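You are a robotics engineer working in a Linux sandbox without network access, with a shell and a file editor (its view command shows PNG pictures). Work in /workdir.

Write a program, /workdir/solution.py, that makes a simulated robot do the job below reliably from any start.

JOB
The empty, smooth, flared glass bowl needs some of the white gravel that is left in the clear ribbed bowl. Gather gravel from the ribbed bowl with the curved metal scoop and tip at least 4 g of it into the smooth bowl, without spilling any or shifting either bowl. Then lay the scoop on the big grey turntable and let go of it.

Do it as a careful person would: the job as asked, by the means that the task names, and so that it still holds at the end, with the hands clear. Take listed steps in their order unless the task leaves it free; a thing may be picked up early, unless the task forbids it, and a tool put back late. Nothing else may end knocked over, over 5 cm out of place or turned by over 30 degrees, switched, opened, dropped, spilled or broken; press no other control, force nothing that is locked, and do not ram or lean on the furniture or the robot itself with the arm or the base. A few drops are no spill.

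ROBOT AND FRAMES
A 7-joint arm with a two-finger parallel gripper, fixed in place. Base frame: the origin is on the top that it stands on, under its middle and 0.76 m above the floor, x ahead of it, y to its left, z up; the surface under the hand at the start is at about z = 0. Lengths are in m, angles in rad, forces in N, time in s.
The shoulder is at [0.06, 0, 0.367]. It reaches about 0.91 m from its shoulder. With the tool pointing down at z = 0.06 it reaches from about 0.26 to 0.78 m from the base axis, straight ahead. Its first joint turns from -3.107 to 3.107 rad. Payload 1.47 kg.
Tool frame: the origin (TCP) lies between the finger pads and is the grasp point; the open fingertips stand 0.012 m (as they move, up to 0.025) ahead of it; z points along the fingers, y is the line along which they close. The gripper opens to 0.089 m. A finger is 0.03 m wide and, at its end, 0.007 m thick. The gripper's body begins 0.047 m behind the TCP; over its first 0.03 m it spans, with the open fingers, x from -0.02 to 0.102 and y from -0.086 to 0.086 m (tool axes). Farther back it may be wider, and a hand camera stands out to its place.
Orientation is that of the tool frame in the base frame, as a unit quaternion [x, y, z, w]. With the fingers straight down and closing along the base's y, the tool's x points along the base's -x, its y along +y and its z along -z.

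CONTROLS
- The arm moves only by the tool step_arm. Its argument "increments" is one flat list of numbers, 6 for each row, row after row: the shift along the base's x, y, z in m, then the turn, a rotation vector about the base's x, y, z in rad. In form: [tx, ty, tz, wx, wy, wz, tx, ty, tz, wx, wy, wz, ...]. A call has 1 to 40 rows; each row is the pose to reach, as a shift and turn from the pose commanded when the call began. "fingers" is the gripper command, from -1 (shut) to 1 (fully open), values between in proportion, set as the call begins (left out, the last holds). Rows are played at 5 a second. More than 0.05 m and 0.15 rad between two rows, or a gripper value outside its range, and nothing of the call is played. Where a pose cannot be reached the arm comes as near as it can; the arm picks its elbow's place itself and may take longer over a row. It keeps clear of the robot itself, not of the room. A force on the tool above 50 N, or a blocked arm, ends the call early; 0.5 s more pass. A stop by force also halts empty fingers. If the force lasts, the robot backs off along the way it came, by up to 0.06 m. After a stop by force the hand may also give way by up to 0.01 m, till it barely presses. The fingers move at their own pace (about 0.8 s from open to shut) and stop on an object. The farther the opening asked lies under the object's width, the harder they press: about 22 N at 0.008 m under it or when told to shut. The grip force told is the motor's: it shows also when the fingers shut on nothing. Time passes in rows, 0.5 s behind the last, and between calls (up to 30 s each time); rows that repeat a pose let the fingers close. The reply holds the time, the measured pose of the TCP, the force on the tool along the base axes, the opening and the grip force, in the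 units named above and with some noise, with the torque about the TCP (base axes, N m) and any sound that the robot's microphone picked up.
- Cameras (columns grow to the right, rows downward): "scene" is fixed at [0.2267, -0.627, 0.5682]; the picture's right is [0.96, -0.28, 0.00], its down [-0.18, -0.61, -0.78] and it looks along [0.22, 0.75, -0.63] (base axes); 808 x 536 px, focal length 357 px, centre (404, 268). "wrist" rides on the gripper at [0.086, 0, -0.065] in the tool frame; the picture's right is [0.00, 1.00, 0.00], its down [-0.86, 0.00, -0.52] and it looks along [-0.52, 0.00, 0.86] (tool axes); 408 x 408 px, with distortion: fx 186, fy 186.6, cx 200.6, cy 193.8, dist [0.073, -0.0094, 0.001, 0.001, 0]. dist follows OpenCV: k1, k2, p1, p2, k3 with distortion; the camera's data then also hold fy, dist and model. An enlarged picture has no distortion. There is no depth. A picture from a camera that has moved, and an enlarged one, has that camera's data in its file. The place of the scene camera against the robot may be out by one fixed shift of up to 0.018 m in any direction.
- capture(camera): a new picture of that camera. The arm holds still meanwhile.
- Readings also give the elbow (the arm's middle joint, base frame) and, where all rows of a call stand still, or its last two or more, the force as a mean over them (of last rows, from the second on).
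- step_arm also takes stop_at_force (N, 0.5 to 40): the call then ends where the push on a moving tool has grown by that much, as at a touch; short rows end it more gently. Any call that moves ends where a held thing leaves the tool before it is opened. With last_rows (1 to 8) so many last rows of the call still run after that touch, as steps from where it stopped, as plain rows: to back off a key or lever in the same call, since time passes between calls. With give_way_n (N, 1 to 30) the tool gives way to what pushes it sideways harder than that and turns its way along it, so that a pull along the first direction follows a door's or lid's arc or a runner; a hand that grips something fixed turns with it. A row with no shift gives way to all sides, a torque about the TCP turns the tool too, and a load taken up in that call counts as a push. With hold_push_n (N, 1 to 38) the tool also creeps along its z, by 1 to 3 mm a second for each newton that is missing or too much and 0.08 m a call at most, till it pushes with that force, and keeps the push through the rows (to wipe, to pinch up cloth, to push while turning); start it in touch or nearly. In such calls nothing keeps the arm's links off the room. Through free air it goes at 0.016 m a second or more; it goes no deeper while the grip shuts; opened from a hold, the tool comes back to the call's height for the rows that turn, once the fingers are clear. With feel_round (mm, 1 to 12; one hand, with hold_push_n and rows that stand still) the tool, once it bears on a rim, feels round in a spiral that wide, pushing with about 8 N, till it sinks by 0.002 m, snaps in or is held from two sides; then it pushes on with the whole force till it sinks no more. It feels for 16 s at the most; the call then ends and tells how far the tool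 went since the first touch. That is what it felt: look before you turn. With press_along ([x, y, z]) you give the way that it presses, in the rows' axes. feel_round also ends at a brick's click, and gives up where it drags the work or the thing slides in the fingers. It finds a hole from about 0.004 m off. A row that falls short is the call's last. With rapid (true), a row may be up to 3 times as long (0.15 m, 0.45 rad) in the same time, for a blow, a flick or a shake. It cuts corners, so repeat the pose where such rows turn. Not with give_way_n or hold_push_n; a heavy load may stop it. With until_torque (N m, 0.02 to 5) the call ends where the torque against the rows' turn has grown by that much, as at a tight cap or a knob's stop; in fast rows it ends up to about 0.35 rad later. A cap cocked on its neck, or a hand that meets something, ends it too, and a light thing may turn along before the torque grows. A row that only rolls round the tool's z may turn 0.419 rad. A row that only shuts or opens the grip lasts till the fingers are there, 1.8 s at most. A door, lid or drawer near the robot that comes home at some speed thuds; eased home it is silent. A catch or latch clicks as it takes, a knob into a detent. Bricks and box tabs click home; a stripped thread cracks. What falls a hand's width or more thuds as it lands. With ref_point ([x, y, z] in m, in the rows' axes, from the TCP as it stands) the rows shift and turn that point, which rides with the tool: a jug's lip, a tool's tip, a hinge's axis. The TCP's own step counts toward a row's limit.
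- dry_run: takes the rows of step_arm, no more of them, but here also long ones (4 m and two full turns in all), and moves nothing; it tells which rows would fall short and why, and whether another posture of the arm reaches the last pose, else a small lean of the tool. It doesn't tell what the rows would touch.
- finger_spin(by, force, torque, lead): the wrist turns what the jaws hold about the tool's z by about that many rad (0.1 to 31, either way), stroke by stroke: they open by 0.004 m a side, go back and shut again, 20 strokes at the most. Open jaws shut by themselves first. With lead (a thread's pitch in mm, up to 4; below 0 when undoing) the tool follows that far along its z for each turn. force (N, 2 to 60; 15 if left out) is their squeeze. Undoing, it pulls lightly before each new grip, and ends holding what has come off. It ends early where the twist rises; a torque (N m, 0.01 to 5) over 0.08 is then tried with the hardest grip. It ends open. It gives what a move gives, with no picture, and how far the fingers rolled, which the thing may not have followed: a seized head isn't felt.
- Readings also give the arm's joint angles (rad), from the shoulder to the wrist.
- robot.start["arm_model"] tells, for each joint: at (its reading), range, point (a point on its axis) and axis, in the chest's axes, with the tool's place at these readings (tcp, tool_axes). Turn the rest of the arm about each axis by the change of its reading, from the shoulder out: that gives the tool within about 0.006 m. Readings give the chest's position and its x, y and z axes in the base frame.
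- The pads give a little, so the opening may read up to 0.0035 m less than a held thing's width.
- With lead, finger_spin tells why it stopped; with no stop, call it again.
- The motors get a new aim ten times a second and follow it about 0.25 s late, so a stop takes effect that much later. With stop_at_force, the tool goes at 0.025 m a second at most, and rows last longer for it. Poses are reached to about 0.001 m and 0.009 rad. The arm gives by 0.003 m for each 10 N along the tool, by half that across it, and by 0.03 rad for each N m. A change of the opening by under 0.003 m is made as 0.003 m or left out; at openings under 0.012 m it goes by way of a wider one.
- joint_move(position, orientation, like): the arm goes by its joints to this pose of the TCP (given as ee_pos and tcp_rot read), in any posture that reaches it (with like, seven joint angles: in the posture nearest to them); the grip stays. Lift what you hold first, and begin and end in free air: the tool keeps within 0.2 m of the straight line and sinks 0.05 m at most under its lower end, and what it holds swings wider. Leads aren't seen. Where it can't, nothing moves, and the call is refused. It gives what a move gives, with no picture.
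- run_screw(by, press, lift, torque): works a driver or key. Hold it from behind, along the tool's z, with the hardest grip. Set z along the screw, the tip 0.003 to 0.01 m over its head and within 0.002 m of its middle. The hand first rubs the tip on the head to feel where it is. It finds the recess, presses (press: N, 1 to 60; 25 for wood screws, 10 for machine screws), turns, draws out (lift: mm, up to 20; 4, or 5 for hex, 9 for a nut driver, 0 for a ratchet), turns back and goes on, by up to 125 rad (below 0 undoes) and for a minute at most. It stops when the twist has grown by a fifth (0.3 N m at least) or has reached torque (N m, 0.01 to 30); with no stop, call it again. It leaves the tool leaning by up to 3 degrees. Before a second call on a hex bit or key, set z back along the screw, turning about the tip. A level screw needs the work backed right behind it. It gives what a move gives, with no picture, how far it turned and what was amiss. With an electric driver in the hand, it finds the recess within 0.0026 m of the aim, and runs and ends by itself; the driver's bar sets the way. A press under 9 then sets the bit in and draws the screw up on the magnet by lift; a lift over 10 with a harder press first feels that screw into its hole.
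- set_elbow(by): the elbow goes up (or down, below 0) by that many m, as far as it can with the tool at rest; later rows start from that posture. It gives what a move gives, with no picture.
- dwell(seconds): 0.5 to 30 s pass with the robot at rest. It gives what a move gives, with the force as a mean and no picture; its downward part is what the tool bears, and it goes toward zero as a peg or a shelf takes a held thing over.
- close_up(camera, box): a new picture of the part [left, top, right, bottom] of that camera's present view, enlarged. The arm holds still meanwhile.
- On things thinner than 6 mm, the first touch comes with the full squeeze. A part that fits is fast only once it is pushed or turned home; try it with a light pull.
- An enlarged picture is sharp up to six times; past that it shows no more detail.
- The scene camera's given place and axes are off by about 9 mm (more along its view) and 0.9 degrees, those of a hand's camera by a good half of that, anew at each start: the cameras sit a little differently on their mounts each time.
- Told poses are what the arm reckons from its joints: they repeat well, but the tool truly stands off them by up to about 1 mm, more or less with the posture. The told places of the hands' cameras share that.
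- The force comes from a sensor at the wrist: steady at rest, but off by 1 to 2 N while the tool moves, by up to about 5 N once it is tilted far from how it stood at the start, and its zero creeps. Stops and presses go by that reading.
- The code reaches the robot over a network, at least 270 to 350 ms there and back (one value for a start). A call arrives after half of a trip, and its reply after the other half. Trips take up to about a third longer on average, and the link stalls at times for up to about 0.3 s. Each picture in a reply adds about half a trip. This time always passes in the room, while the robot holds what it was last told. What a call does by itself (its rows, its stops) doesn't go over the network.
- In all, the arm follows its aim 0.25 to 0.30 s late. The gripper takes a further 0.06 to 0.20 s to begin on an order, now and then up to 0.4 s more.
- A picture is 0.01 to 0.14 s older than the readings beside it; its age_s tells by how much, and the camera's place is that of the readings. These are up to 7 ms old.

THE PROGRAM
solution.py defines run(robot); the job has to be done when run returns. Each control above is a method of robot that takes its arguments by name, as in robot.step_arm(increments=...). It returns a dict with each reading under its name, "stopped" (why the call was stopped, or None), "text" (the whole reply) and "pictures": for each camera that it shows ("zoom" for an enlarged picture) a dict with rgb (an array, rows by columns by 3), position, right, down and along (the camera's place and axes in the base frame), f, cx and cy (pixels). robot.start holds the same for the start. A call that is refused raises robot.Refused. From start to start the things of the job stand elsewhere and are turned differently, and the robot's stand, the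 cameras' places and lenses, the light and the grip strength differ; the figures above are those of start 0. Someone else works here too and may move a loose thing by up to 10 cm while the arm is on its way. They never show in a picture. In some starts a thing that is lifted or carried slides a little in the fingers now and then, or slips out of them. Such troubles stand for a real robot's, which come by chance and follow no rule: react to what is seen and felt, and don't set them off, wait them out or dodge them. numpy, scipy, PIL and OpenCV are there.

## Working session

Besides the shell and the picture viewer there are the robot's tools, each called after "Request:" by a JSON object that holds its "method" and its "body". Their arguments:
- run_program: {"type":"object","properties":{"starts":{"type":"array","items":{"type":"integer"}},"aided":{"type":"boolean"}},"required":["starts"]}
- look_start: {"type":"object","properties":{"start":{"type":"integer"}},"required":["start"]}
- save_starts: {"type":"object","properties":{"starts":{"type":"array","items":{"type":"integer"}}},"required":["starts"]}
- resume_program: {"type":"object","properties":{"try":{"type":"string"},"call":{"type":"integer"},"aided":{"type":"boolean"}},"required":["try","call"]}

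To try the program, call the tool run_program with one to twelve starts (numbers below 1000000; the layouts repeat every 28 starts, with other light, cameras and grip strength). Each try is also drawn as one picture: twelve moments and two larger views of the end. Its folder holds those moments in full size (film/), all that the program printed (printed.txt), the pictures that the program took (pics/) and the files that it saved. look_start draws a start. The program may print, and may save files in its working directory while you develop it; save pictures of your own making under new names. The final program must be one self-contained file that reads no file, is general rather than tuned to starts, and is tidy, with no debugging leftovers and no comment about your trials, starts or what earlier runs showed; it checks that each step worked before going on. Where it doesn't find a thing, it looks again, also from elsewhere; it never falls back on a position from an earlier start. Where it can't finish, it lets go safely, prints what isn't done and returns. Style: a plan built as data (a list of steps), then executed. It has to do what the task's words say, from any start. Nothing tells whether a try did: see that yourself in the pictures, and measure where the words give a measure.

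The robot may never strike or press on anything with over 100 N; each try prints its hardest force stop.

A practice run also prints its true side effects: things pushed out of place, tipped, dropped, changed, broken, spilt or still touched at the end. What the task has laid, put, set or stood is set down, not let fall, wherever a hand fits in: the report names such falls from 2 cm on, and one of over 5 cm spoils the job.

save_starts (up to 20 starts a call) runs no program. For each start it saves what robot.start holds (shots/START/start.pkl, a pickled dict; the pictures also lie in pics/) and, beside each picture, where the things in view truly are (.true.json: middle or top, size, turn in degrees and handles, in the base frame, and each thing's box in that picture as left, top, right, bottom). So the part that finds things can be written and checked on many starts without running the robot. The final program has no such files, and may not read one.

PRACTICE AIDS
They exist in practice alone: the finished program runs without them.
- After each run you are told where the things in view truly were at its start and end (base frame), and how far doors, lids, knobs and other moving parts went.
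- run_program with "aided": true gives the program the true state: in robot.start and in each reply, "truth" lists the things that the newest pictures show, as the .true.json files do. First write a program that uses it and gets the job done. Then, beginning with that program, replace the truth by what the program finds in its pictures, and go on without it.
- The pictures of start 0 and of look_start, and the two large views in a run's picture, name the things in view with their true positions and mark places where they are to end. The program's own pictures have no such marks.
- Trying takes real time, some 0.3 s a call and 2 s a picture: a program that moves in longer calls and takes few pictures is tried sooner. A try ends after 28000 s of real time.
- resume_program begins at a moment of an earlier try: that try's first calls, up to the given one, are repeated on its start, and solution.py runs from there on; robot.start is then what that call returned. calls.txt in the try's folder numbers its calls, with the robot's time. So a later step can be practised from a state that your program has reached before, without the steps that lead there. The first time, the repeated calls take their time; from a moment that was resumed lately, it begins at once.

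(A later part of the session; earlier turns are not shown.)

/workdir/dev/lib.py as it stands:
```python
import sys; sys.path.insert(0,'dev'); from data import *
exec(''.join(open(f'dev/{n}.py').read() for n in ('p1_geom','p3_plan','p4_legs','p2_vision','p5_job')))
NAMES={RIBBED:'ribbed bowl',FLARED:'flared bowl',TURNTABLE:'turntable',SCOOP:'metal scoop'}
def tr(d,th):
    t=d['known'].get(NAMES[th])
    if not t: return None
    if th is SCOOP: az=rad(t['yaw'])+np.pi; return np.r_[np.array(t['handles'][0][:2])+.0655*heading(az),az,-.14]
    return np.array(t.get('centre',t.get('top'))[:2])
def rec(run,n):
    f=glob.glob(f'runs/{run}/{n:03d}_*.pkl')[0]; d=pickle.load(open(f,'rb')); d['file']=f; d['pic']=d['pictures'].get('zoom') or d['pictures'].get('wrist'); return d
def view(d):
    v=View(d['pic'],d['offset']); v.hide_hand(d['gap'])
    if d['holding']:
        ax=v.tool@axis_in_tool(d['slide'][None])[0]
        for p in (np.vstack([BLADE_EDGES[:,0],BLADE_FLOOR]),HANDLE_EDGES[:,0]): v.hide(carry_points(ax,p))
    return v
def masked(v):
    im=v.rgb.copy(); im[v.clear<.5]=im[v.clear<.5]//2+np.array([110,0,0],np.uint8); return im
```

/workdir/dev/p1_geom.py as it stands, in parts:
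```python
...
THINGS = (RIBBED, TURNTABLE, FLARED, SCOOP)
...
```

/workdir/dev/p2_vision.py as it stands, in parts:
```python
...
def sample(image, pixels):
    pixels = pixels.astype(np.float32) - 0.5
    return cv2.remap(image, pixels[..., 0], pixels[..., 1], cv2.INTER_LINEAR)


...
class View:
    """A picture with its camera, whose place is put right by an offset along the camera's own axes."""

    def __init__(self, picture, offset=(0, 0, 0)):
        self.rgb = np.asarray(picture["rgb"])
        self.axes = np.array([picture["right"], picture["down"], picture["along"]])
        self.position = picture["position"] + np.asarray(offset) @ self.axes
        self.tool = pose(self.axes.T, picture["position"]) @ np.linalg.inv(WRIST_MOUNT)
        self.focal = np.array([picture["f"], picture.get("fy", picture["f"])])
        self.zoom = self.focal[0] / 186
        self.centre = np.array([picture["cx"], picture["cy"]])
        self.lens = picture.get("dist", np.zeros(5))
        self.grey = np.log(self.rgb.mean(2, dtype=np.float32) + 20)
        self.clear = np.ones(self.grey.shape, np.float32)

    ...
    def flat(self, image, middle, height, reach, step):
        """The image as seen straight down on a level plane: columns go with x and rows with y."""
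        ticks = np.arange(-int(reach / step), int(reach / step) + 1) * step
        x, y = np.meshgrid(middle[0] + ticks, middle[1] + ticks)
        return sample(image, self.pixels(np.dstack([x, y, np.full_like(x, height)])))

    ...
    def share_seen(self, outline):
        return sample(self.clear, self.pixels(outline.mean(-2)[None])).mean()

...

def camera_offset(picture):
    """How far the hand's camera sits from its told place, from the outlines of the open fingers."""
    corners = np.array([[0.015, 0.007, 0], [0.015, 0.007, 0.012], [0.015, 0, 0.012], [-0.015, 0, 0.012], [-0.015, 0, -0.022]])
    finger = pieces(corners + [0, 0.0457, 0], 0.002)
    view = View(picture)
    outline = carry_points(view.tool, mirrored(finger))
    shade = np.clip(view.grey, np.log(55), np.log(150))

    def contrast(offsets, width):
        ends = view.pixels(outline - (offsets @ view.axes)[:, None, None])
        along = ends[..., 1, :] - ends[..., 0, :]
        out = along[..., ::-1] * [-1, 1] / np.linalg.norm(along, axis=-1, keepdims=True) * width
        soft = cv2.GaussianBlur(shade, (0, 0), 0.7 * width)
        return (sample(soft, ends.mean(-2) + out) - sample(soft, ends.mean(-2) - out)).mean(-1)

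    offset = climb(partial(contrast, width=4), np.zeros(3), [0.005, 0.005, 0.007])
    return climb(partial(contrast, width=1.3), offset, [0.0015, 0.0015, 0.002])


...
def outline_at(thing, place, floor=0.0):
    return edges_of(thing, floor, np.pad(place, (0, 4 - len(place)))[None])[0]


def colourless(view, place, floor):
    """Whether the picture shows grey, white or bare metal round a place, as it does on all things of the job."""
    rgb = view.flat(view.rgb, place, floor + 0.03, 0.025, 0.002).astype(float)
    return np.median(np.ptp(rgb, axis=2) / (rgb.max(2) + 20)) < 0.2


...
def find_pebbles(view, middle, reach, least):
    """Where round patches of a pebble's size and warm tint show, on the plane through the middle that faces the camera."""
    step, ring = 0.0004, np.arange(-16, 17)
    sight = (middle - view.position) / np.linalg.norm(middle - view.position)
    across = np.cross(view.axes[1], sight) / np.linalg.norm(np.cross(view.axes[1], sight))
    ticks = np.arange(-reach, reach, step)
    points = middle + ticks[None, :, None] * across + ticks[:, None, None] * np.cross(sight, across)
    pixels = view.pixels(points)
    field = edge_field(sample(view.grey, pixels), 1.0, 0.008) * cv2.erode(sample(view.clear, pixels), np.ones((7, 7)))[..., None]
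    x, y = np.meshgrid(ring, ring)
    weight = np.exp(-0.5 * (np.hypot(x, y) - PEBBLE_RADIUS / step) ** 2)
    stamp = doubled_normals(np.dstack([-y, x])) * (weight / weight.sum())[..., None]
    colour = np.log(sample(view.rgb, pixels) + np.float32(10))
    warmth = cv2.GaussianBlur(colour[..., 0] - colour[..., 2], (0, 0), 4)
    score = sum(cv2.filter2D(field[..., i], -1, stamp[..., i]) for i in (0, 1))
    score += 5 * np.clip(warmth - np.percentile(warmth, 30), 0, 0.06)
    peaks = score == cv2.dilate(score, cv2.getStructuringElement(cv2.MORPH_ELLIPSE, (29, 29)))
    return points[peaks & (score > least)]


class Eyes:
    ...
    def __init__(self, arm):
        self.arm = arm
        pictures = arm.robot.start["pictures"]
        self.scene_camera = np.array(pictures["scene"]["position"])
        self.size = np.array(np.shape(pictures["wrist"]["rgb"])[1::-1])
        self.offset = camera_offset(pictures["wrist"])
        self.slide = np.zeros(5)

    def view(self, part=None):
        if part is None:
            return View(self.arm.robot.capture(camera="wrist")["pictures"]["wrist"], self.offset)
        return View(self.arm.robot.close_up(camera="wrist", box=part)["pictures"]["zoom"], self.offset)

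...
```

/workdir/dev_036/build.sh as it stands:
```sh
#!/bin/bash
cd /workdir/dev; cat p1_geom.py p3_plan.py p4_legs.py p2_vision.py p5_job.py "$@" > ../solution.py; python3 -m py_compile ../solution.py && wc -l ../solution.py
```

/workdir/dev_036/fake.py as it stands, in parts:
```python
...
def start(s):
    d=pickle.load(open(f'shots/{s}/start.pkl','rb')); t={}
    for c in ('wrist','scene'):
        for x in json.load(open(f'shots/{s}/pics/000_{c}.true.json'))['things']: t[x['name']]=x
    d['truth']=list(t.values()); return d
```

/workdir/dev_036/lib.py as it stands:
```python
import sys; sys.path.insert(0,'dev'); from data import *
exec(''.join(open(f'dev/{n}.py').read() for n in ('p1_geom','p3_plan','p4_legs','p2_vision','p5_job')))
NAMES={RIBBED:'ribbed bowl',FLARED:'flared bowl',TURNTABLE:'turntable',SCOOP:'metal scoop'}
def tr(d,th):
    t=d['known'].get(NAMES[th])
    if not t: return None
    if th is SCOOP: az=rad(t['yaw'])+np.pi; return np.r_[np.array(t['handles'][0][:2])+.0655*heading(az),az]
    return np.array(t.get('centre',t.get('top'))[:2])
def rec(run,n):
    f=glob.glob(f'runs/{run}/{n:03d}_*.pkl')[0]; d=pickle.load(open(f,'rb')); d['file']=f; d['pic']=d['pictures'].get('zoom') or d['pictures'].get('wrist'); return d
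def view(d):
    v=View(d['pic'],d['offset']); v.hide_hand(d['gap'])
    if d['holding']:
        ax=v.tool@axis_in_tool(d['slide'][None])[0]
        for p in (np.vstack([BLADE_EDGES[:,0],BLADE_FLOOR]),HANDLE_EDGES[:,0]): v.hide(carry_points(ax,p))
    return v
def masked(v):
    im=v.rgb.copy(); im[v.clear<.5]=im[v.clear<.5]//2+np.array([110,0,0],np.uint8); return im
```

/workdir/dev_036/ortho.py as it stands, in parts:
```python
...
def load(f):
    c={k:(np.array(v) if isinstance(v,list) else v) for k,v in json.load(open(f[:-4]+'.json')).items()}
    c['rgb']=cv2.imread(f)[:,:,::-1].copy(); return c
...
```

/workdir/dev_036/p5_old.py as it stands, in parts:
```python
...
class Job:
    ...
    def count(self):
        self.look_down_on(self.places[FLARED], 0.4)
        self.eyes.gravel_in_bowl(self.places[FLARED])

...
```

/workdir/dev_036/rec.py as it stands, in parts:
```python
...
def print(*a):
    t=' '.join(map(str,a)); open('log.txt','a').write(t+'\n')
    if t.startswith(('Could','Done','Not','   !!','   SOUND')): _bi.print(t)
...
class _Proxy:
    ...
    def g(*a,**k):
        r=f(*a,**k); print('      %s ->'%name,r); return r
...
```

Request:
{"method": "run_program", "body": {"starts": [84,86,88,91,112,114,116,119,140,142], "aided": true}}

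```text
start 84: the program ran to its end; ended at 72 s after 39 calls; force stops 0; side effects: none; picture: runs/039_start84/film.png
truly, at the start (base frame, m): metal scoop middle [0.796, -0.006, 0.021], turned -162.0 degrees; ribbed bowl middle [0.325, 0.26, 0.044], turned 5.0 degrees; flared bowl middle [0.597, 0.283, 0.047], turned 32.0 degrees; turntable top [0.842, 0.278, 0.027], turned 0.0 degrees
truly, at the end (base frame, m): metal scoop middle [0.341, 0.206, 0.084], turned -71.0 degrees; ribbed bowl middle [0.325, 0.26, 0.044], turned 6.0 degrees; flared bowl middle [0.597, 0.283, 0.047], turned 32.0 degrees; turntable top [0.842, 0.278, 0.027], turned 0.0 degrees
truly, parts that move: turntable plate turns from 0 (shut) to 360 (open) degrees: 0 at the start, 0 to 0 on the way, 0 at the end; gold can trigger turns from 0 (shut) to 17 (open) degrees: -0 at the start, -0 to -0 on the way, -0 at the end
Could not gather gravel from the ribbed bowl: let go.
DROP gather 0.28 tilt 11 z 0.077 -> tilt 21 c [0.341, 0.206, 0.084] h [0.363, 0.147, 0.102] {'rib': 0.057, 'tur': 0.51, 'smo': 0.274}

start 86: the program ran to its end; ended at 97 s after 47 calls; force stops 0; side effects: none; picture: runs/039_start86/film.png
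truly, at the start (base frame, m): metal scoop middle [0.599, -0.046, 0.021], turned -145.0 degrees; ribbed bowl middle [0.206, 0.344, 0.044], turned -73.0 degrees; flared bowl middle [0.488, 0.197, 0.047], turned -130.0 degrees; turntable top [0.742, 0.228, 0.027], turned 0.0 degrees
truly, at the end (base frame, m): metal scoop middle [0.743, 0.232, 0.047], turned -136.0 degrees; ribbed bowl middle [0.206, 0.344, 0.044], turned -73.0 degrees; flared bowl middle [0.488, 0.197, 0.047], turned -130.0 degrees; turntable top [0.742, 0.228, 0.027], turned -1.0 degrees; turntable plate middle [0.742, 0.228, 0.022], turned to -0.7 degrees (shut 0.0, open 360.0); loaded glue stick middle [0.616, 0.482, 0.092], slid to 0.03 (shut 0.0, open 0.1); glue gun middle [0.597, 0.463, 0.031], turned 45.0 degrees; glue gun trigger middle [0.599, 0.465, 0.038], turned to -0.0 degrees (shut 0.0, open 18.0); round wooden plaque middle [0.95, 0.15, 0.006], turned 20.0 degrees; wire stand middle [0.579, 0.444, 0.015], turned to -0.0 degrees (shut 0.0, open 60.0); outlet switch middle [1.01, 0.272, 0.039], turned to 14.0 degrees (shut -14.0, open 14.0); sheet of paper middle [0.54, 0.439, 0.003], its own corners [[0.418, 0.402, 0.016], [0.522, 0.311, 0.001], [0.665, 0.473, 0.001], [0.562, 0.563, 0.018]], 100% lying open; glue gun plug middle [1.01, 0.35, 0.041], turned 0.0 degrees
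truly, parts that move: gold can trigger turns from 0 (shut) to 17 (open) degrees: -0 at the start, -0 to -0 on the way, -0 at the end; loaded glue stick slides from 0 (shut) to 100 (open) mm: 30 at the start, 30 to 30 on the way, 30 at the end; glue gun trigger turns from 0 (shut) to 18 (open) degrees: -0 at the start, -0 to -0 on the way, -0 at the end; wire stand turns from 0 (shut) to 60 (open) degrees: -0 at the start, -0 to -0 on the way, -0 at the end; turntable plate turns from 0 (shut) to 360 (open) degrees: 0 at the start, -0.7 to 0 on the way, -0.7 at the end; outlet switch turns from -14 (shut) to 14 (open) degrees: 14 at the start, 14 to 14 on the way, 14 at the end
Done: about 14 g of gravel show in the smooth bowl, and the scoop lies on the turntable.

start 88: the program ran to its end; ended at 90 s after 48 calls; force stops 0; side effects: scoop was dropped, not set down; picture: runs/039_start88/film.png
truly, at the start (base frame, m): metal scoop middle [0.561, 0.035, 0.021], turned -77.0 degrees; ribbed bowl middle [0.178, 0.42, 0.044], turned -176.0 degrees; flared bowl middle [0.429, 0.295, 0.047], turned -97.0 degrees; turntable top [0.742, 0.278, 0.027], turned 0.0 degrees
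truly, at the end (base frame, m): metal scoop middle [0.466, 0.27, 0.085], turned -35.0 degrees; ribbed bowl middle [0.178, 0.42, 0.044], turned -176.0 degrees; flared bowl middle [0.428, 0.295, 0.047], turned -97.0 degrees; turntable top [0.742, 0.278, 0.027], turned 0.0 degrees; turntable plate middle [0.742, 0.278, 0.022], turned to 0.0 degrees (shut 0.0, open 360.0)
truly, parts that move: gold can trigger turns from 0 (shut) to 17 (open) degrees: -0 at the start, -0 to -0 on the way, -0 at the end; loaded glue stick slides from 0 (shut) to 100 (open) mm: 30 at the start, 30 to 30 on the way, 30 at the end; wire stand turns from 0 (shut) to 60 (open) degrees: -0 at the start, -0 to -0 on the way, -0 at the end; turntable plate turns from 0 (shut) to 360 (open) degrees: 0 at the start, 0 to 0 on the way, 0 at the end; glue gun trigger turns from 0 (shut) to 18 (open) degrees: -0 at the start, -0 to -0 on the way, -0 at the end
Could not tip the gravel into the smooth bowl: let go.
DROP tip 0.30 tilt 63 z 0.098 -> tilt 40 c [0.466, 0.27, 0.085] h [0.51, 0.242, 0.124] {'rib': 0.325, 'tur': 0.275, 'smo': 0.047}

start 91: the program ran to its end; ended at 102 s after 48 calls; force stops 0; side effects: scoop was dropped, not set down; picture: runs/039_start91/film.png
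truly, at the start (base frame, m): metal scoop middle [0.34, -0.364, 0.021], turned 30.0 degrees; ribbed bowl middle [0.317, 0.19, 0.044], turned 168.0 degrees; flared bowl middle [0.493, -0.044, 0.047], turned 49.0 degrees; turntable top [0.686, -0.292, 0.027], turned -45.0 degrees
truly, at the end (base frame, m): metal scoop middle [0.663, -0.262, 0.048], turned 110.0 degrees; ribbed bowl middle [0.317, 0.19, 0.044], turned 168.0 degrees; flared bowl middle [0.493, -0.044, 0.047], turned 49.0 degrees; turntable top [0.686, -0.292, 0.027], turned -45.0 degrees; turntable plate middle [0.686, -0.292, 0.022], turned to -0.2 degrees (shut 0.0, open 360.0); loaded glue stick middle [0.776, -0.024, 0.092], slid to 0.03 (shut 0.0, open 0.1); glue gun middle [0.75, -0.024, 0.031], turned 0.0 degrees; glue gun trigger middle [0.752, -0.024, 0.038], turned to -0.0 degrees (shut 0.0, open 18.0); wire stand middle [0.723, -0.024, 0.015], turned to -0.0 degrees (shut 0.0, open 60.0); sheet of paper middle [0.692, -0.001, 0.003], its own corners [[0.58, 0.059, 0.016], [0.589, -0.078, 0.001], [0.804, -0.064, 0.001], [0.796, 0.072, 0.018]], 100% lying open; glue gun cord middle [0.941, -0.158, 0.011]; round wooden plaque middle [0.778, -0.495, 0.006], turned -25.0 degrees; outlet switch middle [0.907, -0.451, 0.039], turned to 14.0 degrees (shut -14.0, open 14.0); glue gun plug middle [0.962, -0.396, 0.041], turned -45.0 degrees
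truly, parts that move: black can trigger turns from 0 (shut) to 17 (open) degrees: -0 at the start, -0 to -0 on the way, -0 at the end; gold can trigger turns from 0 (shut) to 17 (open) degrees: -0 at the start, -0 to -0 on the way, -0 at the end; turntable plate turns from 0 (shut) to 360 (open) degrees: 0 at the start, -0.6 to 0 on the way, -0.2 at the end; wire stand turns from 0 (shut) to 60 (open) degrees: -0 at the start, -0 to -0 on the way, -0 at the end; loaded glue stick slides from 0 (shut) to 100 (open) mm: 30 at the start, 30 to 30 on the way, 30 at the end; glue gun trigger turns from 0 (shut) to 18 (open) degrees: -0 at the start, -0 to -0 on the way, -0 at the end; outlet switch turns from -14 (shut) to 14 (open) degrees: 14 at the start, 14 to 14 on the way, 14 at the end
Could not lay the scoop on the turntable: let go.
DROP layscoop 0.26 tilt 5 z 0.141 -> tilt 21 c [0.663, -0.262, 0.048] h [0.638, -0.201, 0.052] {'rib': 0.568, 'tur': 0.035, 'smo': 0.274}
Done: about 17 g of gravel show in the smooth bowl, and the scoop lies on the turntable.

start 112: the program ran to its end; ended at 130 s after 64 calls; force stops 0; side effects: scoop was dropped, not set down; picture: runs/039_start112/film.png
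truly, at the start (base frame, m): metal scoop middle [0.796, -0.006, 0.021], turned -162.0 degrees; ribbed bowl middle [0.325, 0.26, 0.044], turned 5.0 degrees; flared bowl middle [0.597, 0.283, 0.047], turned 32.0 degrees; turntable top [0.842, 0.278, 0.027], turned 0.0 degrees
truly, at the end (base frame, m): metal scoop middle [0.86, 0.235, 0.047], turned -131.0 degrees; ribbed bowl middle [0.325, 0.26, 0.044], turned 6.0 degrees; flared bowl middle [0.597, 0.283, 0.047], turned 31.0 degrees; turntable top [0.842, 0.278, 0.027], turned 0.0 degrees; turntable plate middle [0.842, 0.278, 0.022], turned to 0.1 degrees (shut 0.0, open 360.0); round wooden plaque middle [1.05, 0.2, 0.006], turned 20.0 degrees
truly, parts that move: turntable plate turns from 0 (shut) to 360 (open) degrees: 0 at the start, -0.4 to 0.1 on the way, 0.1 at the end; wire stand turns from 0 (shut) to 60 (open) degrees: -0 at the start, -0 to -0 on the way, -0 at the end; black can trigger turns from 0 (shut) to 17 (open) degrees: -0 at the start, -0 to -0 on the way, -0 at the end; gold can trigger turns from 0 (shut) to 17 (open) degrees: -0 at the start, -0 to -0 on the way, -0 at the end; glue gun trigger turns from 0 (shut) to 18 (open) degrees: -0 at the start, -0 to -0 on the way, -0 at the end; loaded glue stick slides from 0 (shut) to 100 (open) mm: 30 at the start, 30 to 30 on the way, 30 at the end; outlet switch turns from -14 (shut) to 14 (open) degrees: 14 at the start, 14 to 14 on the way, 14 at the end
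   SOUND ['heard: thud']
Could not bring the scoop to the ribbed bowl: the scoop has left the fingers.
   SOUND ['heard: thud']
Could not lay the scoop on the turntable: let go.
DROP layscoop 0.04 tilt 4 z 0.100 -> tilt 0 c [0.86, 0.235, 0.047] h [0.818, 0.185, 0.052] {'rib': 0.535, 'tur': 0.046, 'smo': 0.269}
Done: about 14 g of gravel show in the smooth bowl, and the scoop lies on the turntable.

start 114: the program ran to its end; ended at 110 s after 51 calls; force stops 0; side effects: scoop was dropped, not set down; picture: runs/039_start114/film.png
truly, at the start (base frame, m): metal scoop middle [0.599, -0.046, 0.021], turned -145.0 degrees; ribbed bowl middle [0.206, 0.344, 0.044], turned -73.0 degrees; flared bowl middle [0.488, 0.197, 0.047], turned -130.0 degrees; turntable top [0.742, 0.228, 0.027], turned 0.0 degrees
truly, at the end (base frame, m): metal scoop middle [0.702, 0.202, 0.047], turned 163.0 degrees; ribbed bowl middle [0.206, 0.344, 0.044], turned -73.0 degrees; flared bowl middle [0.488, 0.197, 0.047], turned -130.0 degrees; turntable top [0.742, 0.228, 0.027], turned 1.0 degrees; turntable plate middle [0.742, 0.228, 0.022], turned to 0.5 degrees (shut 0.0, open 360.0); loaded glue stick middle [0.616, 0.482, 0.092], slid to 0.03 (shut 0.0, open 0.1); glue gun middle [0.597, 0.463, 0.031], turned 45.0 degrees; wire stand middle [0.579, 0.444, 0.015], turned to -0.0 degrees (shut 0.0, open 60.0); sheet of paper middle [0.54, 0.439, 0.003], its own corners [[0.418, 0.402, 0.016], [0.522, 0.311, 0.001], [0.665, 0.473, 0.001], [0.562, 0.563, 0.018]], 100% lying open; round wooden plaque middle [0.95, 0.15, 0.006], turned 20.0 degrees
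truly, parts that move: gold can trigger turns from 0 (shut) to 17 (open) degrees: -0 at the start, -0 to -0 on the way, -0 at the end; loaded glue stick slides from 0 (shut) to 100 (open) mm: 30 at the start, 30 to 30 on the way, 30 at the end; glue gun trigger turns from 0 (shut) to 18 (open) degrees: -0 at the start, -0 to -0 on the way, -0 at the end; wire stand turns from 0 (shut) to 60 (open) degrees: -0 at the start, -0 to -0 on the way, -0 at the end; turntable plate turns from 0 (shut) to 360 (open) degrees: 0 at the start, 0 to 0.5 on the way, 0.5 at the end; outlet switch turns from -14 (shut) to 14 (open) degrees: 14 at the start, 14 to 14 on the way, 14 at the end
Could not lay the scoop on the turntable: let go.
DROP layscoop 0.36 tilt 4 z 0.148 -> tilt 0 c [0.702, 0.202, 0.047] h [0.639, 0.221, 0.052] {'rib': 0.516, 'tur': 0.049, 'smo': 0.216}
Done: about 17 g of gravel show in the smooth bowl, and the scoop lies on the turntable.

start 116: the program ran to its end; ended at 85 s after 48 calls; force stops 0; side effects: scoop was dropped, not set down; picture: runs/039_start116/film.png
truly, at the start (base frame, m): metal scoop middle [0.561, 0.035, 0.021], turned -77.0 degrees; ribbed bowl middle [0.178, 0.42, 0.044], turned -176.0 degrees; flared bowl middle [0.429, 0.295, 0.047], turned -97.0 degrees; turntable top [0.742, 0.278, 0.027], turned 0.0 degrees; gold can trigger middle [0.266, 0.69, 0.201], turned to -0.0 degrees (shut 0.0, open 17.0); black spray paint can middle [0.17, 0.64, 0.114], turned 0.0 degrees; gold spray paint can middle [0.29, 0.71, 0.114], turned 40.0 degrees; sheet of paper middle [0.54, 0.489, 0.003], its own corners [[0.418, 0.452, 0.016], [0.522, 0.361, 0.001], [0.665, 0.523, 0.001], [0.562, 0.613, 0.018]], 100%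 lying open
truly, at the end (base frame, m): metal scoop middle [0.46, 0.261, 0.084], turned -44.0 degrees; ribbed bowl middle [0.178, 0.42, 0.044], turned -176.0 degrees; flared bowl middle [0.429, 0.295, 0.047], turned -97.0 degrees; turntable top [0.742, 0.278, 0.027], turned 0.0 degrees; turntable plate middle [0.742, 0.278, 0.022], turned to 0.0 degrees (shut 0.0, open 360.0)
truly, parts that move: gold can trigger turns from 0 (shut) to 17 (open) degrees: -0 at the start, -0 to -0 on the way, -0 at the end; loaded glue stick slides from 0 (shut) to 100 (open) mm: 30 at the start, 30 to 30 on the way, 30 at the end; glue gun trigger turns from 0 (shut) to 18 (open) degrees: -0 at the start, -0 to -0 on the way, -0 at the end; wire stand turns from 0 (shut) to 60 (open) degrees: -0 at the start, -0 to -0 on the way, -0 at the end; turntable plate turns from 0 (shut) to 360 (open) degrees: 0 at the start, 0 to 0 on the way, 0 at the end
   SOUND ['heard: thud']
Could not tip the gravel into the smooth bowl: let go.
DROP tip 0.34 tilt 61 z 0.097 -> tilt 34 c [0.46, 0.261, 0.084] h [0.499, 0.226, 0.124] {'rib': 0.324, 'tur': 0.282, 'smo': 0.05}

start 119: the program ran to its end; ended at 214 s after 111 calls; force stops 0; side effects: scoop was dropped, not set down; picture: runs/039_start119/film.png
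truly, at the start (base frame, m): metal scoop middle [0.34, -0.364, 0.021], turned 30.0 degrees; ribbed bowl middle [0.317, 0.19, 0.044], turned 168.0 degrees; flared bowl middle [0.493, -0.044, 0.047], turned 49.0 degrees; turntable top [0.686, -0.292, 0.027], turned -45.0 degrees; black can trigger middle [0.516, 0.39, 0.201], turned to -0.0 degrees (shut 0.0, open 17.0); gold can trigger middle [0.641, 0.335, 0.201], turned to -0.0 degrees (shut 0.0, open 17.0); black spray paint can middle [0.537, 0.368, 0.114], turned -45.0 degrees; gold spray paint can middle [0.672, 0.333, 0.114], turned -5.0 degrees; small clay pot middle [0.505, 0.492, 0.04], turned -45.0 degrees
truly, at the end (base frame, m): metal scoop middle [0.674, -0.207, 0.047], turned 126.0 degrees; ribbed bowl middle [0.317, 0.19, 0.044], turned 168.0 degrees; flared bowl middle [0.493, -0.044, 0.047], turned 49.0 degrees; turntable top [0.686, -0.292, 0.027], turned -51.0 degrees; loaded glue stick middle [0.776, -0.024, 0.092], slid to 0.03 (shut 0.0, open 0.1); turntable plate middle [0.686, -0.292, 0.022], turned to -5.8 degrees (shut 0.0, open 360.0); glue gun middle [0.75, -0.024, 0.031], turned 0.0 degrees; glue gun trigger middle [0.752, -0.024, 0.038], turned to -0.0 degrees (shut 0.0, open 18.0); wire stand middle [0.723, -0.024, 0.015], turned to -0.0 degrees (shut 0.0, open 60.0); sheet of paper middle [0.692, -0.001, 0.003], its own corners [[0.58, 0.059, 0.016], [0.589, -0.078, 0.001], [0.804, -0.064, 0.001], [0.796, 0.072, 0.018]], 100% lying open
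truly, parts that move: black can trigger turns from 0 (shut) to 17 (open) degrees: -0 at the start, -0 to -0 on the way, -0 at the end; gold can trigger turns from 0 (shut) to 17 (open) degrees: -0 at the start, -0 to -0 on the way, -0 at the end; turntable plate turns from 0 (shut) to 360 (open) degrees: 0 at the start, -5.8 to 0 on the way, -5.8 at the end; loaded glue stick slides from 0 (shut) to 100 (open) mm: 30 at the start, 30 to 30 on the way, 30 at the end; wire stand turns from 0 (shut) to 60 (open) degrees: -0 at the start, -0 to -0 on the way, -0 at the end; glue gun trigger turns from 0 (shut) to 18 (open) degrees: -0 at the start, -0 to -0 on the way, -0 at the end; paint remover bottle trigger turns from 0 (shut) to 20 (open) degrees: -0 at the start, -0 to -0 on the way, -0 at the end
   SOUND ['heard: thud']
Could not bring the scoop to the ribbed bowl: let go.
DROP bringscoop 0.35 tilt 2 z 0.144 -> tilt 1 c [0.295, 0.011, 0.021] h [0.337, 0.061, 0.025] {'rib': 0.181, 'tur': 0.494, 'smo': 0.209}
Could not lay the scoop on the turntable: let go.
DROP layscoop 0.25 tilt 18 z 0.139 -> tilt 0 c [0.674, -0.207, 0.047] h [0.634, -0.155, 0.052] {'rib': 0.533, 'tur': 0.083, 'smo': 0.241}
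Could not take the scoop: there is no clear way.
Could not take the scoop: there is no clear way.
Could not take the scoop: there is no clear way.
Could not take the scoop: there is no clear way.
Could not take the scoop: there is no clear way.
Could not take the scoop: there is no clear way.
Could not take the scoop: there is no clear way.
Not done: the scoop has not been seen to lie on the turntable.

start 140: the program ran to its end; ended at 90 s after 42 calls; force stops 0; side effects: none; picture: runs/039_start140/film.png
truly, at the start (base frame, m): metal scoop middle [0.796, -0.006, 0.021], turned -162.0 degrees; ribbed bowl middle [0.325, 0.26, 0.044], turned 5.0 degrees; flared bowl middle [0.597, 0.283, 0.047], turned 32.0 degrees; turntable top [0.842, 0.278, 0.027], turned 0.0 degrees
truly, at the end (base frame, m): metal scoop middle [0.834, 0.284, 0.047], turned -151.0 degrees; ribbed bowl middle [0.325, 0.26, 0.044], turned 6.0 degrees; flared bowl middle [0.597, 0.283, 0.047], turned 32.0 degrees; turntable top [0.842, 0.278, 0.027], turned -1.0 degrees; turntable plate middle [0.842, 0.278, 0.022], turned to -0.6 degrees (shut 0.0, open 360.0); loaded glue stick middle [0.716, 0.532, 0.092], slid to 0.03 (shut 0.0, open 0.1); glue gun middle [0.697, 0.513, 0.031], turned 45.0 degrees; glue gun trigger middle [0.699, 0.515, 0.038], turned to -0.0 degrees (shut 0.0, open 18.0); wire stand middle [0.679, 0.494, 0.015], turned to -0.0 degrees (shut 0.0, open 60.0); round wooden plaque middle [1.05, 0.2, 0.006], turned 20.0 degrees; sheet of paper middle [0.64, 0.489, 0.003], its own corners [[0.518, 0.452, 0.016], [0.622, 0.361, 0.001], [0.765, 0.523, 0.001], [0.662, 0.613, 0.018]], 100% lying open; outlet switch middle [1.11, 0.322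, 0.039], turned to 14.0 degrees (shut -14.0, open 14.0); glue gun plug middle [1.11, 0.4, 0.041], turned 0.0 degrees
truly, parts that move: turntable plate turns from 0 (shut) to 360 (open) degrees: 0 at the start, -0.6 to 0 on the way, -0.6 at the end; wire stand turns from 0 (shut) to 60 (open) degrees: -0 at the start, -0 to -0 on the way, -0 at the end; loaded glue stick slides from 0 (shut) to 100 (open) mm: 30 at the start, 30 to 30 on the way, 30 at the end; outlet switch turns from -14 (shut) to 14 (open) degrees: 14 at the start, 14 to 14 on the way, 14 at the end; glue gun trigger turns from 0 (shut) to 18 (open) degrees: -0 at the start, -0 to -0 on the way, -0 at the end
Done: about 17 g of gravel show in the smooth bowl, and the scoop lies on the turntable.

start 142: the program ran to its end; ended at 82 s after 47 calls; force stops 0; side effects: none; picture: runs/039_start142/film.png
truly, at the start (base frame, m): metal scoop middle [0.599, -0.046, 0.021], turned -145.0 degrees; ribbed bowl middle [0.206, 0.344, 0.044], turned -73.0 degrees; flared bowl middle [0.488, 0.197, 0.047], turned -130.0 degrees; turntable top [0.742, 0.228, 0.027], turned 0.0 degrees; turntable plate middle [0.742, 0.228, 0.022], turned to 0.0 degrees (shut 0.0, open 360.0)
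truly, at the end (base frame, m): metal scoop middle [0.599, -0.046, 0.021], turned -145.0 degrees; ribbed bowl middle [0.206, 0.344, 0.044], turned -73.0 degrees; flared bowl middle [0.488, 0.197, 0.047], turned -130.0 degrees; turntable top [0.742, 0.228, 0.027], turned 0.0 degrees
truly, parts that move: turntable plate turns from 0 (shut) to 360 (open) degrees: 0 at the start, 0 to 0 on the way, 0 at the end; black can trigger turns from 0 (shut) to 17 (open) degrees: -0 at the start, -0 to -0 on the way, -0 at the end; gold can trigger turns from 0 (shut) to 17 (open) degrees: -0 at the start, -0 to -0 on the way, -0 at the end; paint remover bottle trigger turns from 0 (shut) to 20 (open) degrees: -0 at the start, -0 to -0 on the way, -0 at the end
Could not find the things: not seen: ribbed bowl.
Could not find the things: not seen: ribbed bowl.
Not done: only about 0 g of gravel were seen in the smooth bowl.
Not done: the scoop has not been seen to lie on the turntable.
```

```bash
cd /workdir; grep -i "ribbed" runs/039_start142/log.txt | cut -c1-130 | head -24; python3 - <<'E'
import sys; sys.path.insert(0,'dev'); from lib import *
ims=[cv2.resize(np.asarray(rec('039_start142',n)['pic']['rgb']),(400,400)) for n in range(1,7)]
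cv2.imwrite('pics/s142.png',np.vstack([np.hstack(ims[:3]),np.hstack(ims[3:6])])[...,::-1])
E
```

```text
      #2 ribbed r0.60 [521 a0.72 v1.00 g0.003] [8 a0.56 v0.50 gnan] [564 a0.42 v1.00 g0.003]
      #6 ribbed r0.60 [524 a0.67 v0.64 g0.004] [584 a0.35 v1.00 g0.012] [492 a0.35 v0.82 g0.010]
      #7 ribbed r0.60 [267 a0.56 v1.00 g0.010] [471 a0.54 v0.50 g0.009]
      #8 ribbed r0.60 [491 a0.74 v0.74 g0.004] [382 a0.43 v0.77 g0.037] [431 a0.41 v1.00 g0.008]
      #9 ribbed r0.60 [336 a0.49 v1.00 g0.005] [502 a0.42 v0.36 g0.018] [269 a0.37 v0.61 g0.003]
      #10 ribbed r0.60 [274 a0.41 v0.73 g0.009]
      #11 ribbed r0.60 [515 a0.72 v0.71 g0.003] [315 a0.46 v1.00 g0.006] [274 a0.32 v0.94 g0.011]
Could not find the things: not seen: ribbed bowl.
      #12 ribbed r0.60 [525 a0.67 v1.00 g0.003] [598 a0.42 v0.46 g0.015] [298 a0.38 v0.75 g0.005]
      #14 ribbed r0.60 [522 a0.69 v1.00 g0.003] [8 a0.55 v0.49 gnan] [564 a0.43 v1.00 g0.004]
      #15 ribbed r0.60 [524 a0.69 v0.64 g0.004] [584 a0.36 v1.00 g0.012] [512 a0.33 v0.84 g0.023]
      #16 ribbed r0.60 [267 a0.56 v1.00 g0.010] [474 a0.53 v0.47 g0.009] [488 a0.51 v0.40 g0.004]
      #17 ribbed r0.60 [501 a0.77 v0.71 g0.003] [383 a0.47 v0.76 g0.039] [548 a0.44 v0.72 g0.032]
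      #18 ribbed r0.60 [336 a0.49 v1.00 g0.006] [502 a0.42 v0.36 g0.017] [277 a0.38 v0.72 g0.003]
      #19 ribbed r0.60 [262 a0.31 v0.75 g0.011]
      #20 ribbed r0.60 [520 a0.66 v0.65 g0.003] [314 a0.45 v1.00 g0.006]
Could not find the things: not seen: ribbed bowl.
```

View /workdir/pics/s142.png

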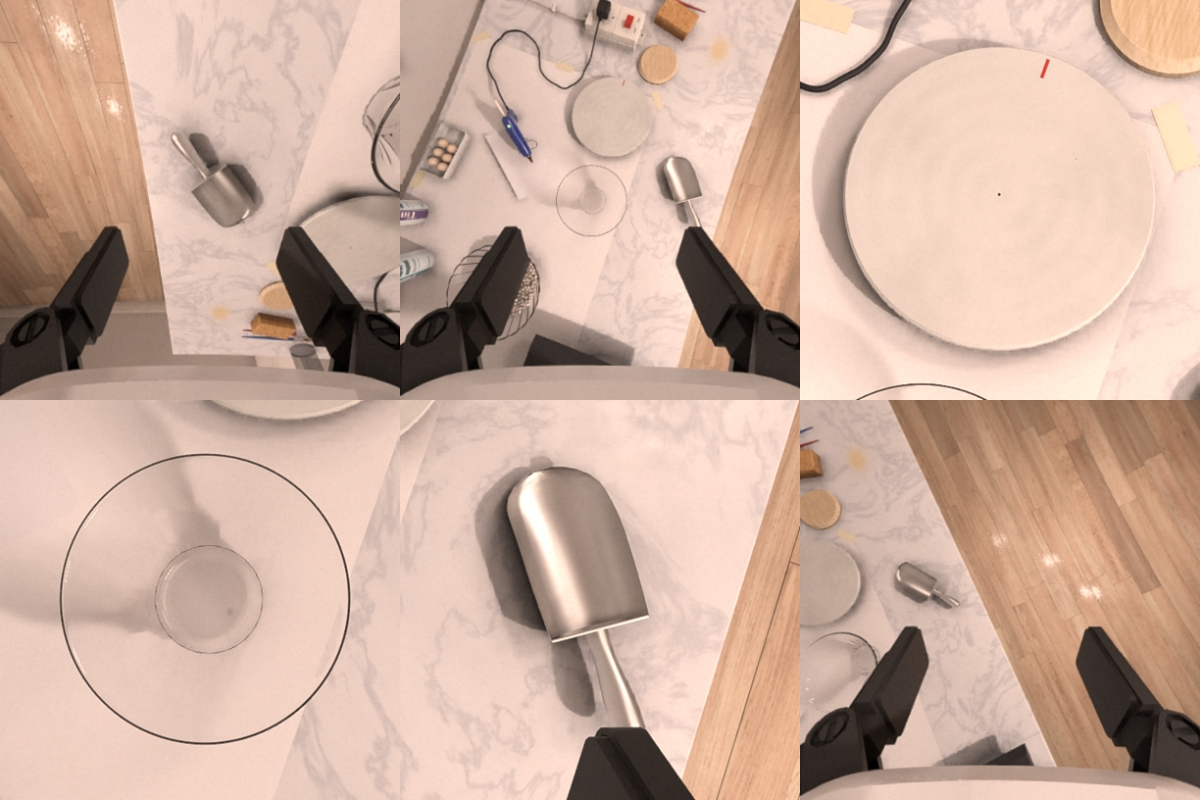

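```bash
cd /workdir; cat > dev/t_col.py <<'E'
import sys; sys.path.insert(0,'dev'); from lib import *
def col(v,p,floor,white):
    rgb=v.flat(v.rgb,p,floor+.03,.025,.002).astype(float)/white
    return np.median(np.ptp(rgb,axis=2)/(rgb.max(2)+20))
def white_of(v):
    px=v.rgb[int(.94*len(v.rgb)):,140:270].reshape(-1,3).astype(float); m=np.median(px,0); return m/m.mean()
rows=[]
for run in sorted(glob.glob('runs/03[7-9]_*')+glob.glob('runs/032_*')):
    r=run[5:]; fs=sorted(glob.glob(run+'/*_findthings.pkl'))
    if not fs: continue
    v0=View(rec(r,1)['pic']); w=white_of(v0); last=rec(r,int(sorted(glob.glob(run+'/*.pkl'))[-1].split('/')[-1][:3]))
    out={}
    for f in fs[:10]:
        d=rec(r,int(f.split('/')[-1][:3])); v=view(d)
        for th in THINGS[:3]:
            p=tr(last,th) if last['known'] else last['places'].get(th.name)
            if p is not None and v.share_seen(outline_at(th,p))>.9: out.setdefault(th.name[:3],[]).append((col(v,p,0,1),col(v,p,0,w)))
    rows.append((w[0]/w[2],r,w.round(2),{k:np.max(x,0).round(2).tolist() for k,x in out.items()}))
rows.sort(key=lambda x:x[0])
for x in rows[:4]+rows[-8:]: print(x[1:])
print('max balanced',max(max(v[1] for v in x[3].values()) for x in rows))
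E
python3 dev/t_col.py
```

```text
('038_start90', array([0.95, 0.99, 1.05]), {'tur': [0.09, 0.01], 'smo': [0.09, 0.01]})
('038_start88', array([0.95, 1.01, 1.04]), {'tur': [0.07, 0.02], 'rib': [0.02, 0.06]})
('039_start88', array([0.95, 1.01, 1.04]), {'tur': [0.07, 0.02], 'smo': [0.07, 0.01], 'rib': [0.02, 0.06]})
('032_start72', array([0.96, 1.  , 1.04]), {'tur': [0.07, 0.02], 'smo': [0.07, 0.01], 'rib': [0.01, 0.07]})
('039_start91', array([1.04, 1.01, 0.95]), {'rib': [0.1, 0.03], 'tur': [0.04, 0.05], 'smo': [0.05, 0.03]})
('038_start79', array([1.05, 0.99, 0.96]), {'tur': [0.04, 0.04], 'smo': [0.04, 0.04], 'rib': [0.09, 0.03]})
('039_start112', array([1.04, 1.  , 0.95]), {'tur': [0.04, 0.05], 'smo': [0.03, 0.05]})
('038_start82', array([1.04, 1.  , 0.95]), {'tur': [0.08, 0.02], 'smo': [0.07, 0.01]})
('038_start83', array([1.06, 1.  , 0.95]), {'tur': [0.05, 0.05]})
('032_start75', array([1.07, 1.  , 0.93]), {'tur': [0.1, 0.03], 'smo': [0.1, 0.02]})
('038_start81', array([1.09, 0.98, 0.93]), {'tur': [0.12, 0.03], 'smo': [0.12, 0.01], 'rib': [0.17, 0.06]})
('039_start142', array([1.13, 0.97, 0.89]), {'tur': [0.19, 0.01], 'smo': [0.19, 0.01], 'rib': [0.23, 0.06]})
max balanced 0.07
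```

```bash
cd /workdir/dev; cat > sub.py <<'E'
def sub(f,a,b,n=1):
    p=open(f).read(); assert p.count(a)>=1,(f,a); assert n==0 or p.count(a)==n,(f,a,p.count(a)); open(f,'w').write(p.replace(a,b))
E
python3 - <<'E'
from sub import sub
sub('p2_vision.py','''    """A picture with its camera, whose place is put right by an offset along the camera's own axes."""

    def __init__(self, picture, offset=(0, 0, 0)):
        self.rgb = np.asarray(picture["rgb"])
''','''    """A picture, cleared of a colour cast, and its camera, whose place is put right by an offset along its own axes."""

    def __init__(self, picture, offset=(0, 0, 0), cast=1.0):
        self.rgb = (np.asarray(picture["rgb"]) / cast).astype(np.float32)
''')
sub('p2_vision.py','np.log(self.rgb.mean(2, dtype=np.float32) + 20)','np.log(self.rgb.mean(2) + 20)')
sub('p2_vision.py','''def camera_offset(picture):''','''def colour_cast(picture):
    """The cast of the hand's camera, from the white housing that fills the middle of the picture's lower edge."""
    rgb = np.asarray(picture["rgb"])
    third = rgb.shape[1] // 3
    white = np.median(rgb[-24:, third:-third], axis=(0, 1)) + 1
    return white / white.mean()


def camera_offset(picture):''')
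sub('p2_vision.py','''0.025, 0.002).astype(float)''','''0.025, 0.002)''')
sub('p2_vision.py','''(rgb.max(2) + 20)) < 0.2''','''(rgb.max(2) + 20)) < 0.18''')
sub('p2_vision.py','np.log(sample(view.rgb, pixels) + np.float32(10))','np.log(sample(view.rgb, pixels) + 10)')
sub('p2_vision.py','''        self.offset = camera_offset(pictures["wrist"])
''','''        self.offset = camera_offset(pictures["wrist"])
        self.cast = colour_cast(pictures["wrist"])
''')
sub('p2_vision.py','''["wrist"], self.offset)''','''["wrist"], self.offset, self.cast)''')
sub('p2_vision.py','''["zoom"], self.offset)''','''["zoom"], self.offset, self.cast)''')
sub('lib.py',"def view(d):\n    v=View(d['pic'],d['offset'])","def cast(d): return colour_cast(pickle.load(open(d['file'].rsplit('/',1)[0]+'/001_start.pkl','rb'))['pictures']['wrist'])\ndef view(d):\n    v=View(d['pic'],d['offset'],cast(d))")
sub('lib.py',"im=v.rgb.copy();","im=np.clip(v.rgb,0,255).astype(np.uint8);")
E
./build.sh rec.py
```

```text
1496 ../solution.py
```

Request:
{"method": "save_starts", "body": {"starts": [300,301,302,303,304,305,306,307,308,309,310,311,312,313,314,315,317,319,320,321]}}

```text
shots/300: start.pkl, pics/000_scene.true.json, pics/000_wrist.true.json
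shots/301: start.pkl, pics/000_scene.true.json, pics/000_wrist.true.json
shots/302: start.pkl, pics/000_scene.true.json, pics/000_wrist.true.json
shots/303: start.pkl, pics/000_scene.true.json, pics/000_wrist.true.json
shots/304: start.pkl, pics/000_scene.true.json, pics/000_wrist.true.json
shots/305: start.pkl, pics/000_scene.true.json, pics/000_wrist.true.json
shots/306: start.pkl, pics/000_scene.true.json, pics/000_wrist.true.json
shots/307: start.pkl, pics/000_scene.true.json, pics/000_wrist.true.json
shots/308: start.pkl, pics/000_scene.true.json, pics/000_wrist.true.json
shots/309: start.pkl, pics/000_scene.true.json, pics/000_wrist.true.json
shots/310: start.pkl, pics/000_scene.true.json, pics/000_wrist.true.json
shots/311: start.pkl, pics/000_scene.true.json, pics/000_wrist.true.json
shots/312: start.pkl, pics/000_scene.true.json, pics/000_wrist.true.json
shots/313: start.pkl, pics/000_scene.true.json, pics/000_wrist.true.json
shots/314: start.pkl, pics/000_scene.true.json, pics/000_wrist.true.json
shots/315: start.pkl, pics/000_scene.true.json, pics/000_wrist.true.json
shots/317: start.pkl, pics/000_scene.true.json, pics/000_wrist.true.json
shots/319: start.pkl, pics/000_scene.true.json, pics/000_wrist.true.json
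shots/320: start.pkl, pics/000_scene.true.json, pics/000_wrist.true.json
shots/321: start.pkl, pics/000_scene.true.json, pics/000_wrist.true.json
```

Request:
{"method": "save_starts", "body": {"starts": [322,323,324,325,326,327,328,329,330,331,332,333,334,335,336,337,338,339,340,341]}}

```text
shots/322: start.pkl, pics/000_scene.true.json, pics/000_wrist.true.json
shots/323: start.pkl, pics/000_scene.true.json, pics/000_wrist.true.json
shots/324: start.pkl, pics/000_scene.true.json, pics/000_wrist.true.json
shots/325: start.pkl, pics/000_scene.true.json, pics/000_wrist.true.json
shots/326: start.pkl, pics/000_scene.true.json, pics/000_wrist.true.json
shots/327: start.pkl, pics/000_scene.true.json, pics/000_wrist.true.json
shots/328: start.pkl, pics/000_scene.true.json, pics/000_wrist.true.json
shots/329: start.pkl, pics/000_scene.true.json, pics/000_wrist.true.json
shots/330: start.pkl, pics/000_scene.true.json, pics/000_wrist.true.json
shots/331: start.pkl, pics/000_scene.true.json, pics/000_wrist.true.json
shots/332: start.pkl, pics/000_scene.true.json, pics/000_wrist.true.json
shots/333: start.pkl, pics/000_scene.true.json, pics/000_wrist.true.json
shots/334: start.pkl, pics/000_scene.true.json, pics/000_wrist.true.json
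shots/335: start.pkl, pics/000_scene.true.json, pics/000_wrist.true.json
shots/336: start.pkl, pics/000_scene.true.json, pics/000_wrist.true.json
shots/337: start.pkl, pics/000_scene.true.json, pics/000_wrist.true.json
shots/338: start.pkl, pics/000_scene.true.json, pics/000_wrist.true.json
shots/339: start.pkl, pics/000_scene.true.json, pics/000_wrist.true.json
shots/340: start.pkl, pics/000_scene.true.json, pics/000_wrist.true.json
shots/341: start.pkl, pics/000_scene.true.json, pics/000_wrist.true.json
```

Request:
{"method": "save_starts", "body": {"starts": [342,343,345,347,348,349,350,351,352,353,354,355,356,357,358,359,360,361,362,363]}}

```text
shots/342: start.pkl, pics/000_scene.true.json, pics/000_wrist.true.json
shots/343: start.pkl, pics/000_scene.true.json, pics/000_wrist.true.json
shots/345: start.pkl, pics/000_scene.true.json, pics/000_wrist.true.json
shots/347: start.pkl, pics/000_scene.true.json, pics/000_wrist.true.json
shots/348: start.pkl, pics/000_scene.true.json, pics/000_wrist.true.json
shots/349: start.pkl, pics/000_scene.true.json, pics/000_wrist.true.json
shots/350: start.pkl, pics/000_scene.true.json, pics/000_wrist.true.json
shots/351: start.pkl, pics/000_scene.true.json, pics/000_wrist.true.json
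shots/352: start.pkl, pics/000_scene.true.json, pics/000_wrist.true.json
shots/353: start.pkl, pics/000_scene.true.json, pics/000_wrist.true.json
shots/354: start.pkl, pics/000_scene.true.json, pics/000_wrist.true.json
shots/355: start.pkl, pics/000_scene.true.json, pics/000_wrist.true.json
shots/356: start.pkl, pics/000_scene.true.json, pics/000_wrist.true.json
shots/357: start.pkl, pics/000_scene.true.json, pics/000_wrist.true.json
shots/358: start.pkl, pics/000_scene.true.json, pics/000_wrist.true.json
shots/359: start.pkl, pics/000_scene.true.json, pics/000_wrist.true.json
shots/360: start.pkl, pics/000_scene.true.json, pics/000_wrist.true.json
shots/361: start.pkl, pics/000_scene.true.json, pics/000_wrist.true.json
shots/362: start.pkl, pics/000_scene.true.json, pics/000_wrist.true.json
shots/363: start.pkl, pics/000_scene.true.json, pics/000_wrist.true.json
```

```bash
cd /workdir; cat > dev/t_cam.py <<'E'
import sys,os; sys.path.insert(0,'dev'); from lib import *
S={}
for f in glob.glob('shots/*/start.pkl'): S[int(f.split('/')[1])]=f
for f in glob.glob('runs/*/001_start.pkl'): S[int(f.split('/')[1].split('start')[1])]=f
ran={int(f.split('start')[1]) for f in glob.glob('runs/0[2-9]*_start*')+glob.glob('runs/01[8-9]_start*')}
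R=[]
for n,f in S.items():
    d=pickle.load(open(f,'rb'))
    if 'wrist' not in d.get('pictures',{}): continue
    p=d['pictures']['wrist']; rgb=np.asarray(p['rgb']).astype(np.float32); g=rgb.mean(2); c=colour_cast(p)
    h=g[-24:,140:270]; noise=np.std((h-cv2.GaussianBlur(h,(0,0),1.5))[3:-3,3:-3])
    col=g[340:390,170:240]; gy=np.abs(np.diff(cv2.blur(g,(1,1))[225:330,60:140],axis=1)); sharp=np.percentile(gy,99.3)/np.ptp(np.percentile(g[225:330,60:140],[5,95]))
    R.append((n,c[0]/c[2],c[1],np.median(h),np.percentile(g,90),(g>250).mean(),noise,sharp,p['f']))
R=np.array(R); print(len(R))
for i,name in enumerate(['','r/b','green','housing','p90','clip','noise','sharp','f']):
    if i:
        o=R[np.argsort(R[:,i])]; f=lambda r:'%d%s:%.2f'%(r[0],'*' if int(r[0]) in ran else '',r[i])
        print(name,' '.join(map(f,o[:5])),'... med %.2f ...'%np.median(R[:,i]),' '.join(map(f,o[-5:])))
E
python3 dev/t_cam.py
```

```text
170
r/b 14:0.83 129:0.89 321:0.90 59*:0.90 90*:0.91 ... med 1.02 ... 31:1.17 309:1.17 81*:1.17 305:1.18 142*:1.26
green 359:0.97 362:0.97 142*:0.97 35:0.98 81*:0.98 ... med 1.00 ... 39*:1.01 2:1.01 105:1.02 354:1.02 14:1.03
housing 123:110.67 87*:112.33 335:114.67 4:117.00 312:118.67 ... med 149.33 ... 63*:207.33 62*:213.33 90*:219.33 269:239.33 213:251.00
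p90 123:160.00 53*:166.00 88*:173.33 335:176.67 312:178.33 ... med 209.33 ... 311:251.67 44*:252.00 185:252.67 43:252.67 213:254.67
clip 308:0.00 108:0.00 345:0.00 341:0.00 354:0.00 ... med 0.00 ... 44*:0.14 311:0.14 43:0.16 185:0.16 213:0.28
noise 307:0.49 352:0.52 22:0.52 338:0.54 101:0.54 ... med 1.69 ... 324:9.16 80*:10.54 353:11.18 133:12.93 332:13.11
sharp 350:0.23 334:0.23 305:0.24 1:0.25 313:0.26 ... med 0.40 ... 315:0.64 119*:0.64 331:0.65 319:0.67 62*:0.69
f 3:186.00 308:186.00 108:186.00 358:186.00 356:186.00 ... med 186.00 ... 78*:186.00 60*:186.00 46*:186.00 114*:186.00 54*:186.00
```

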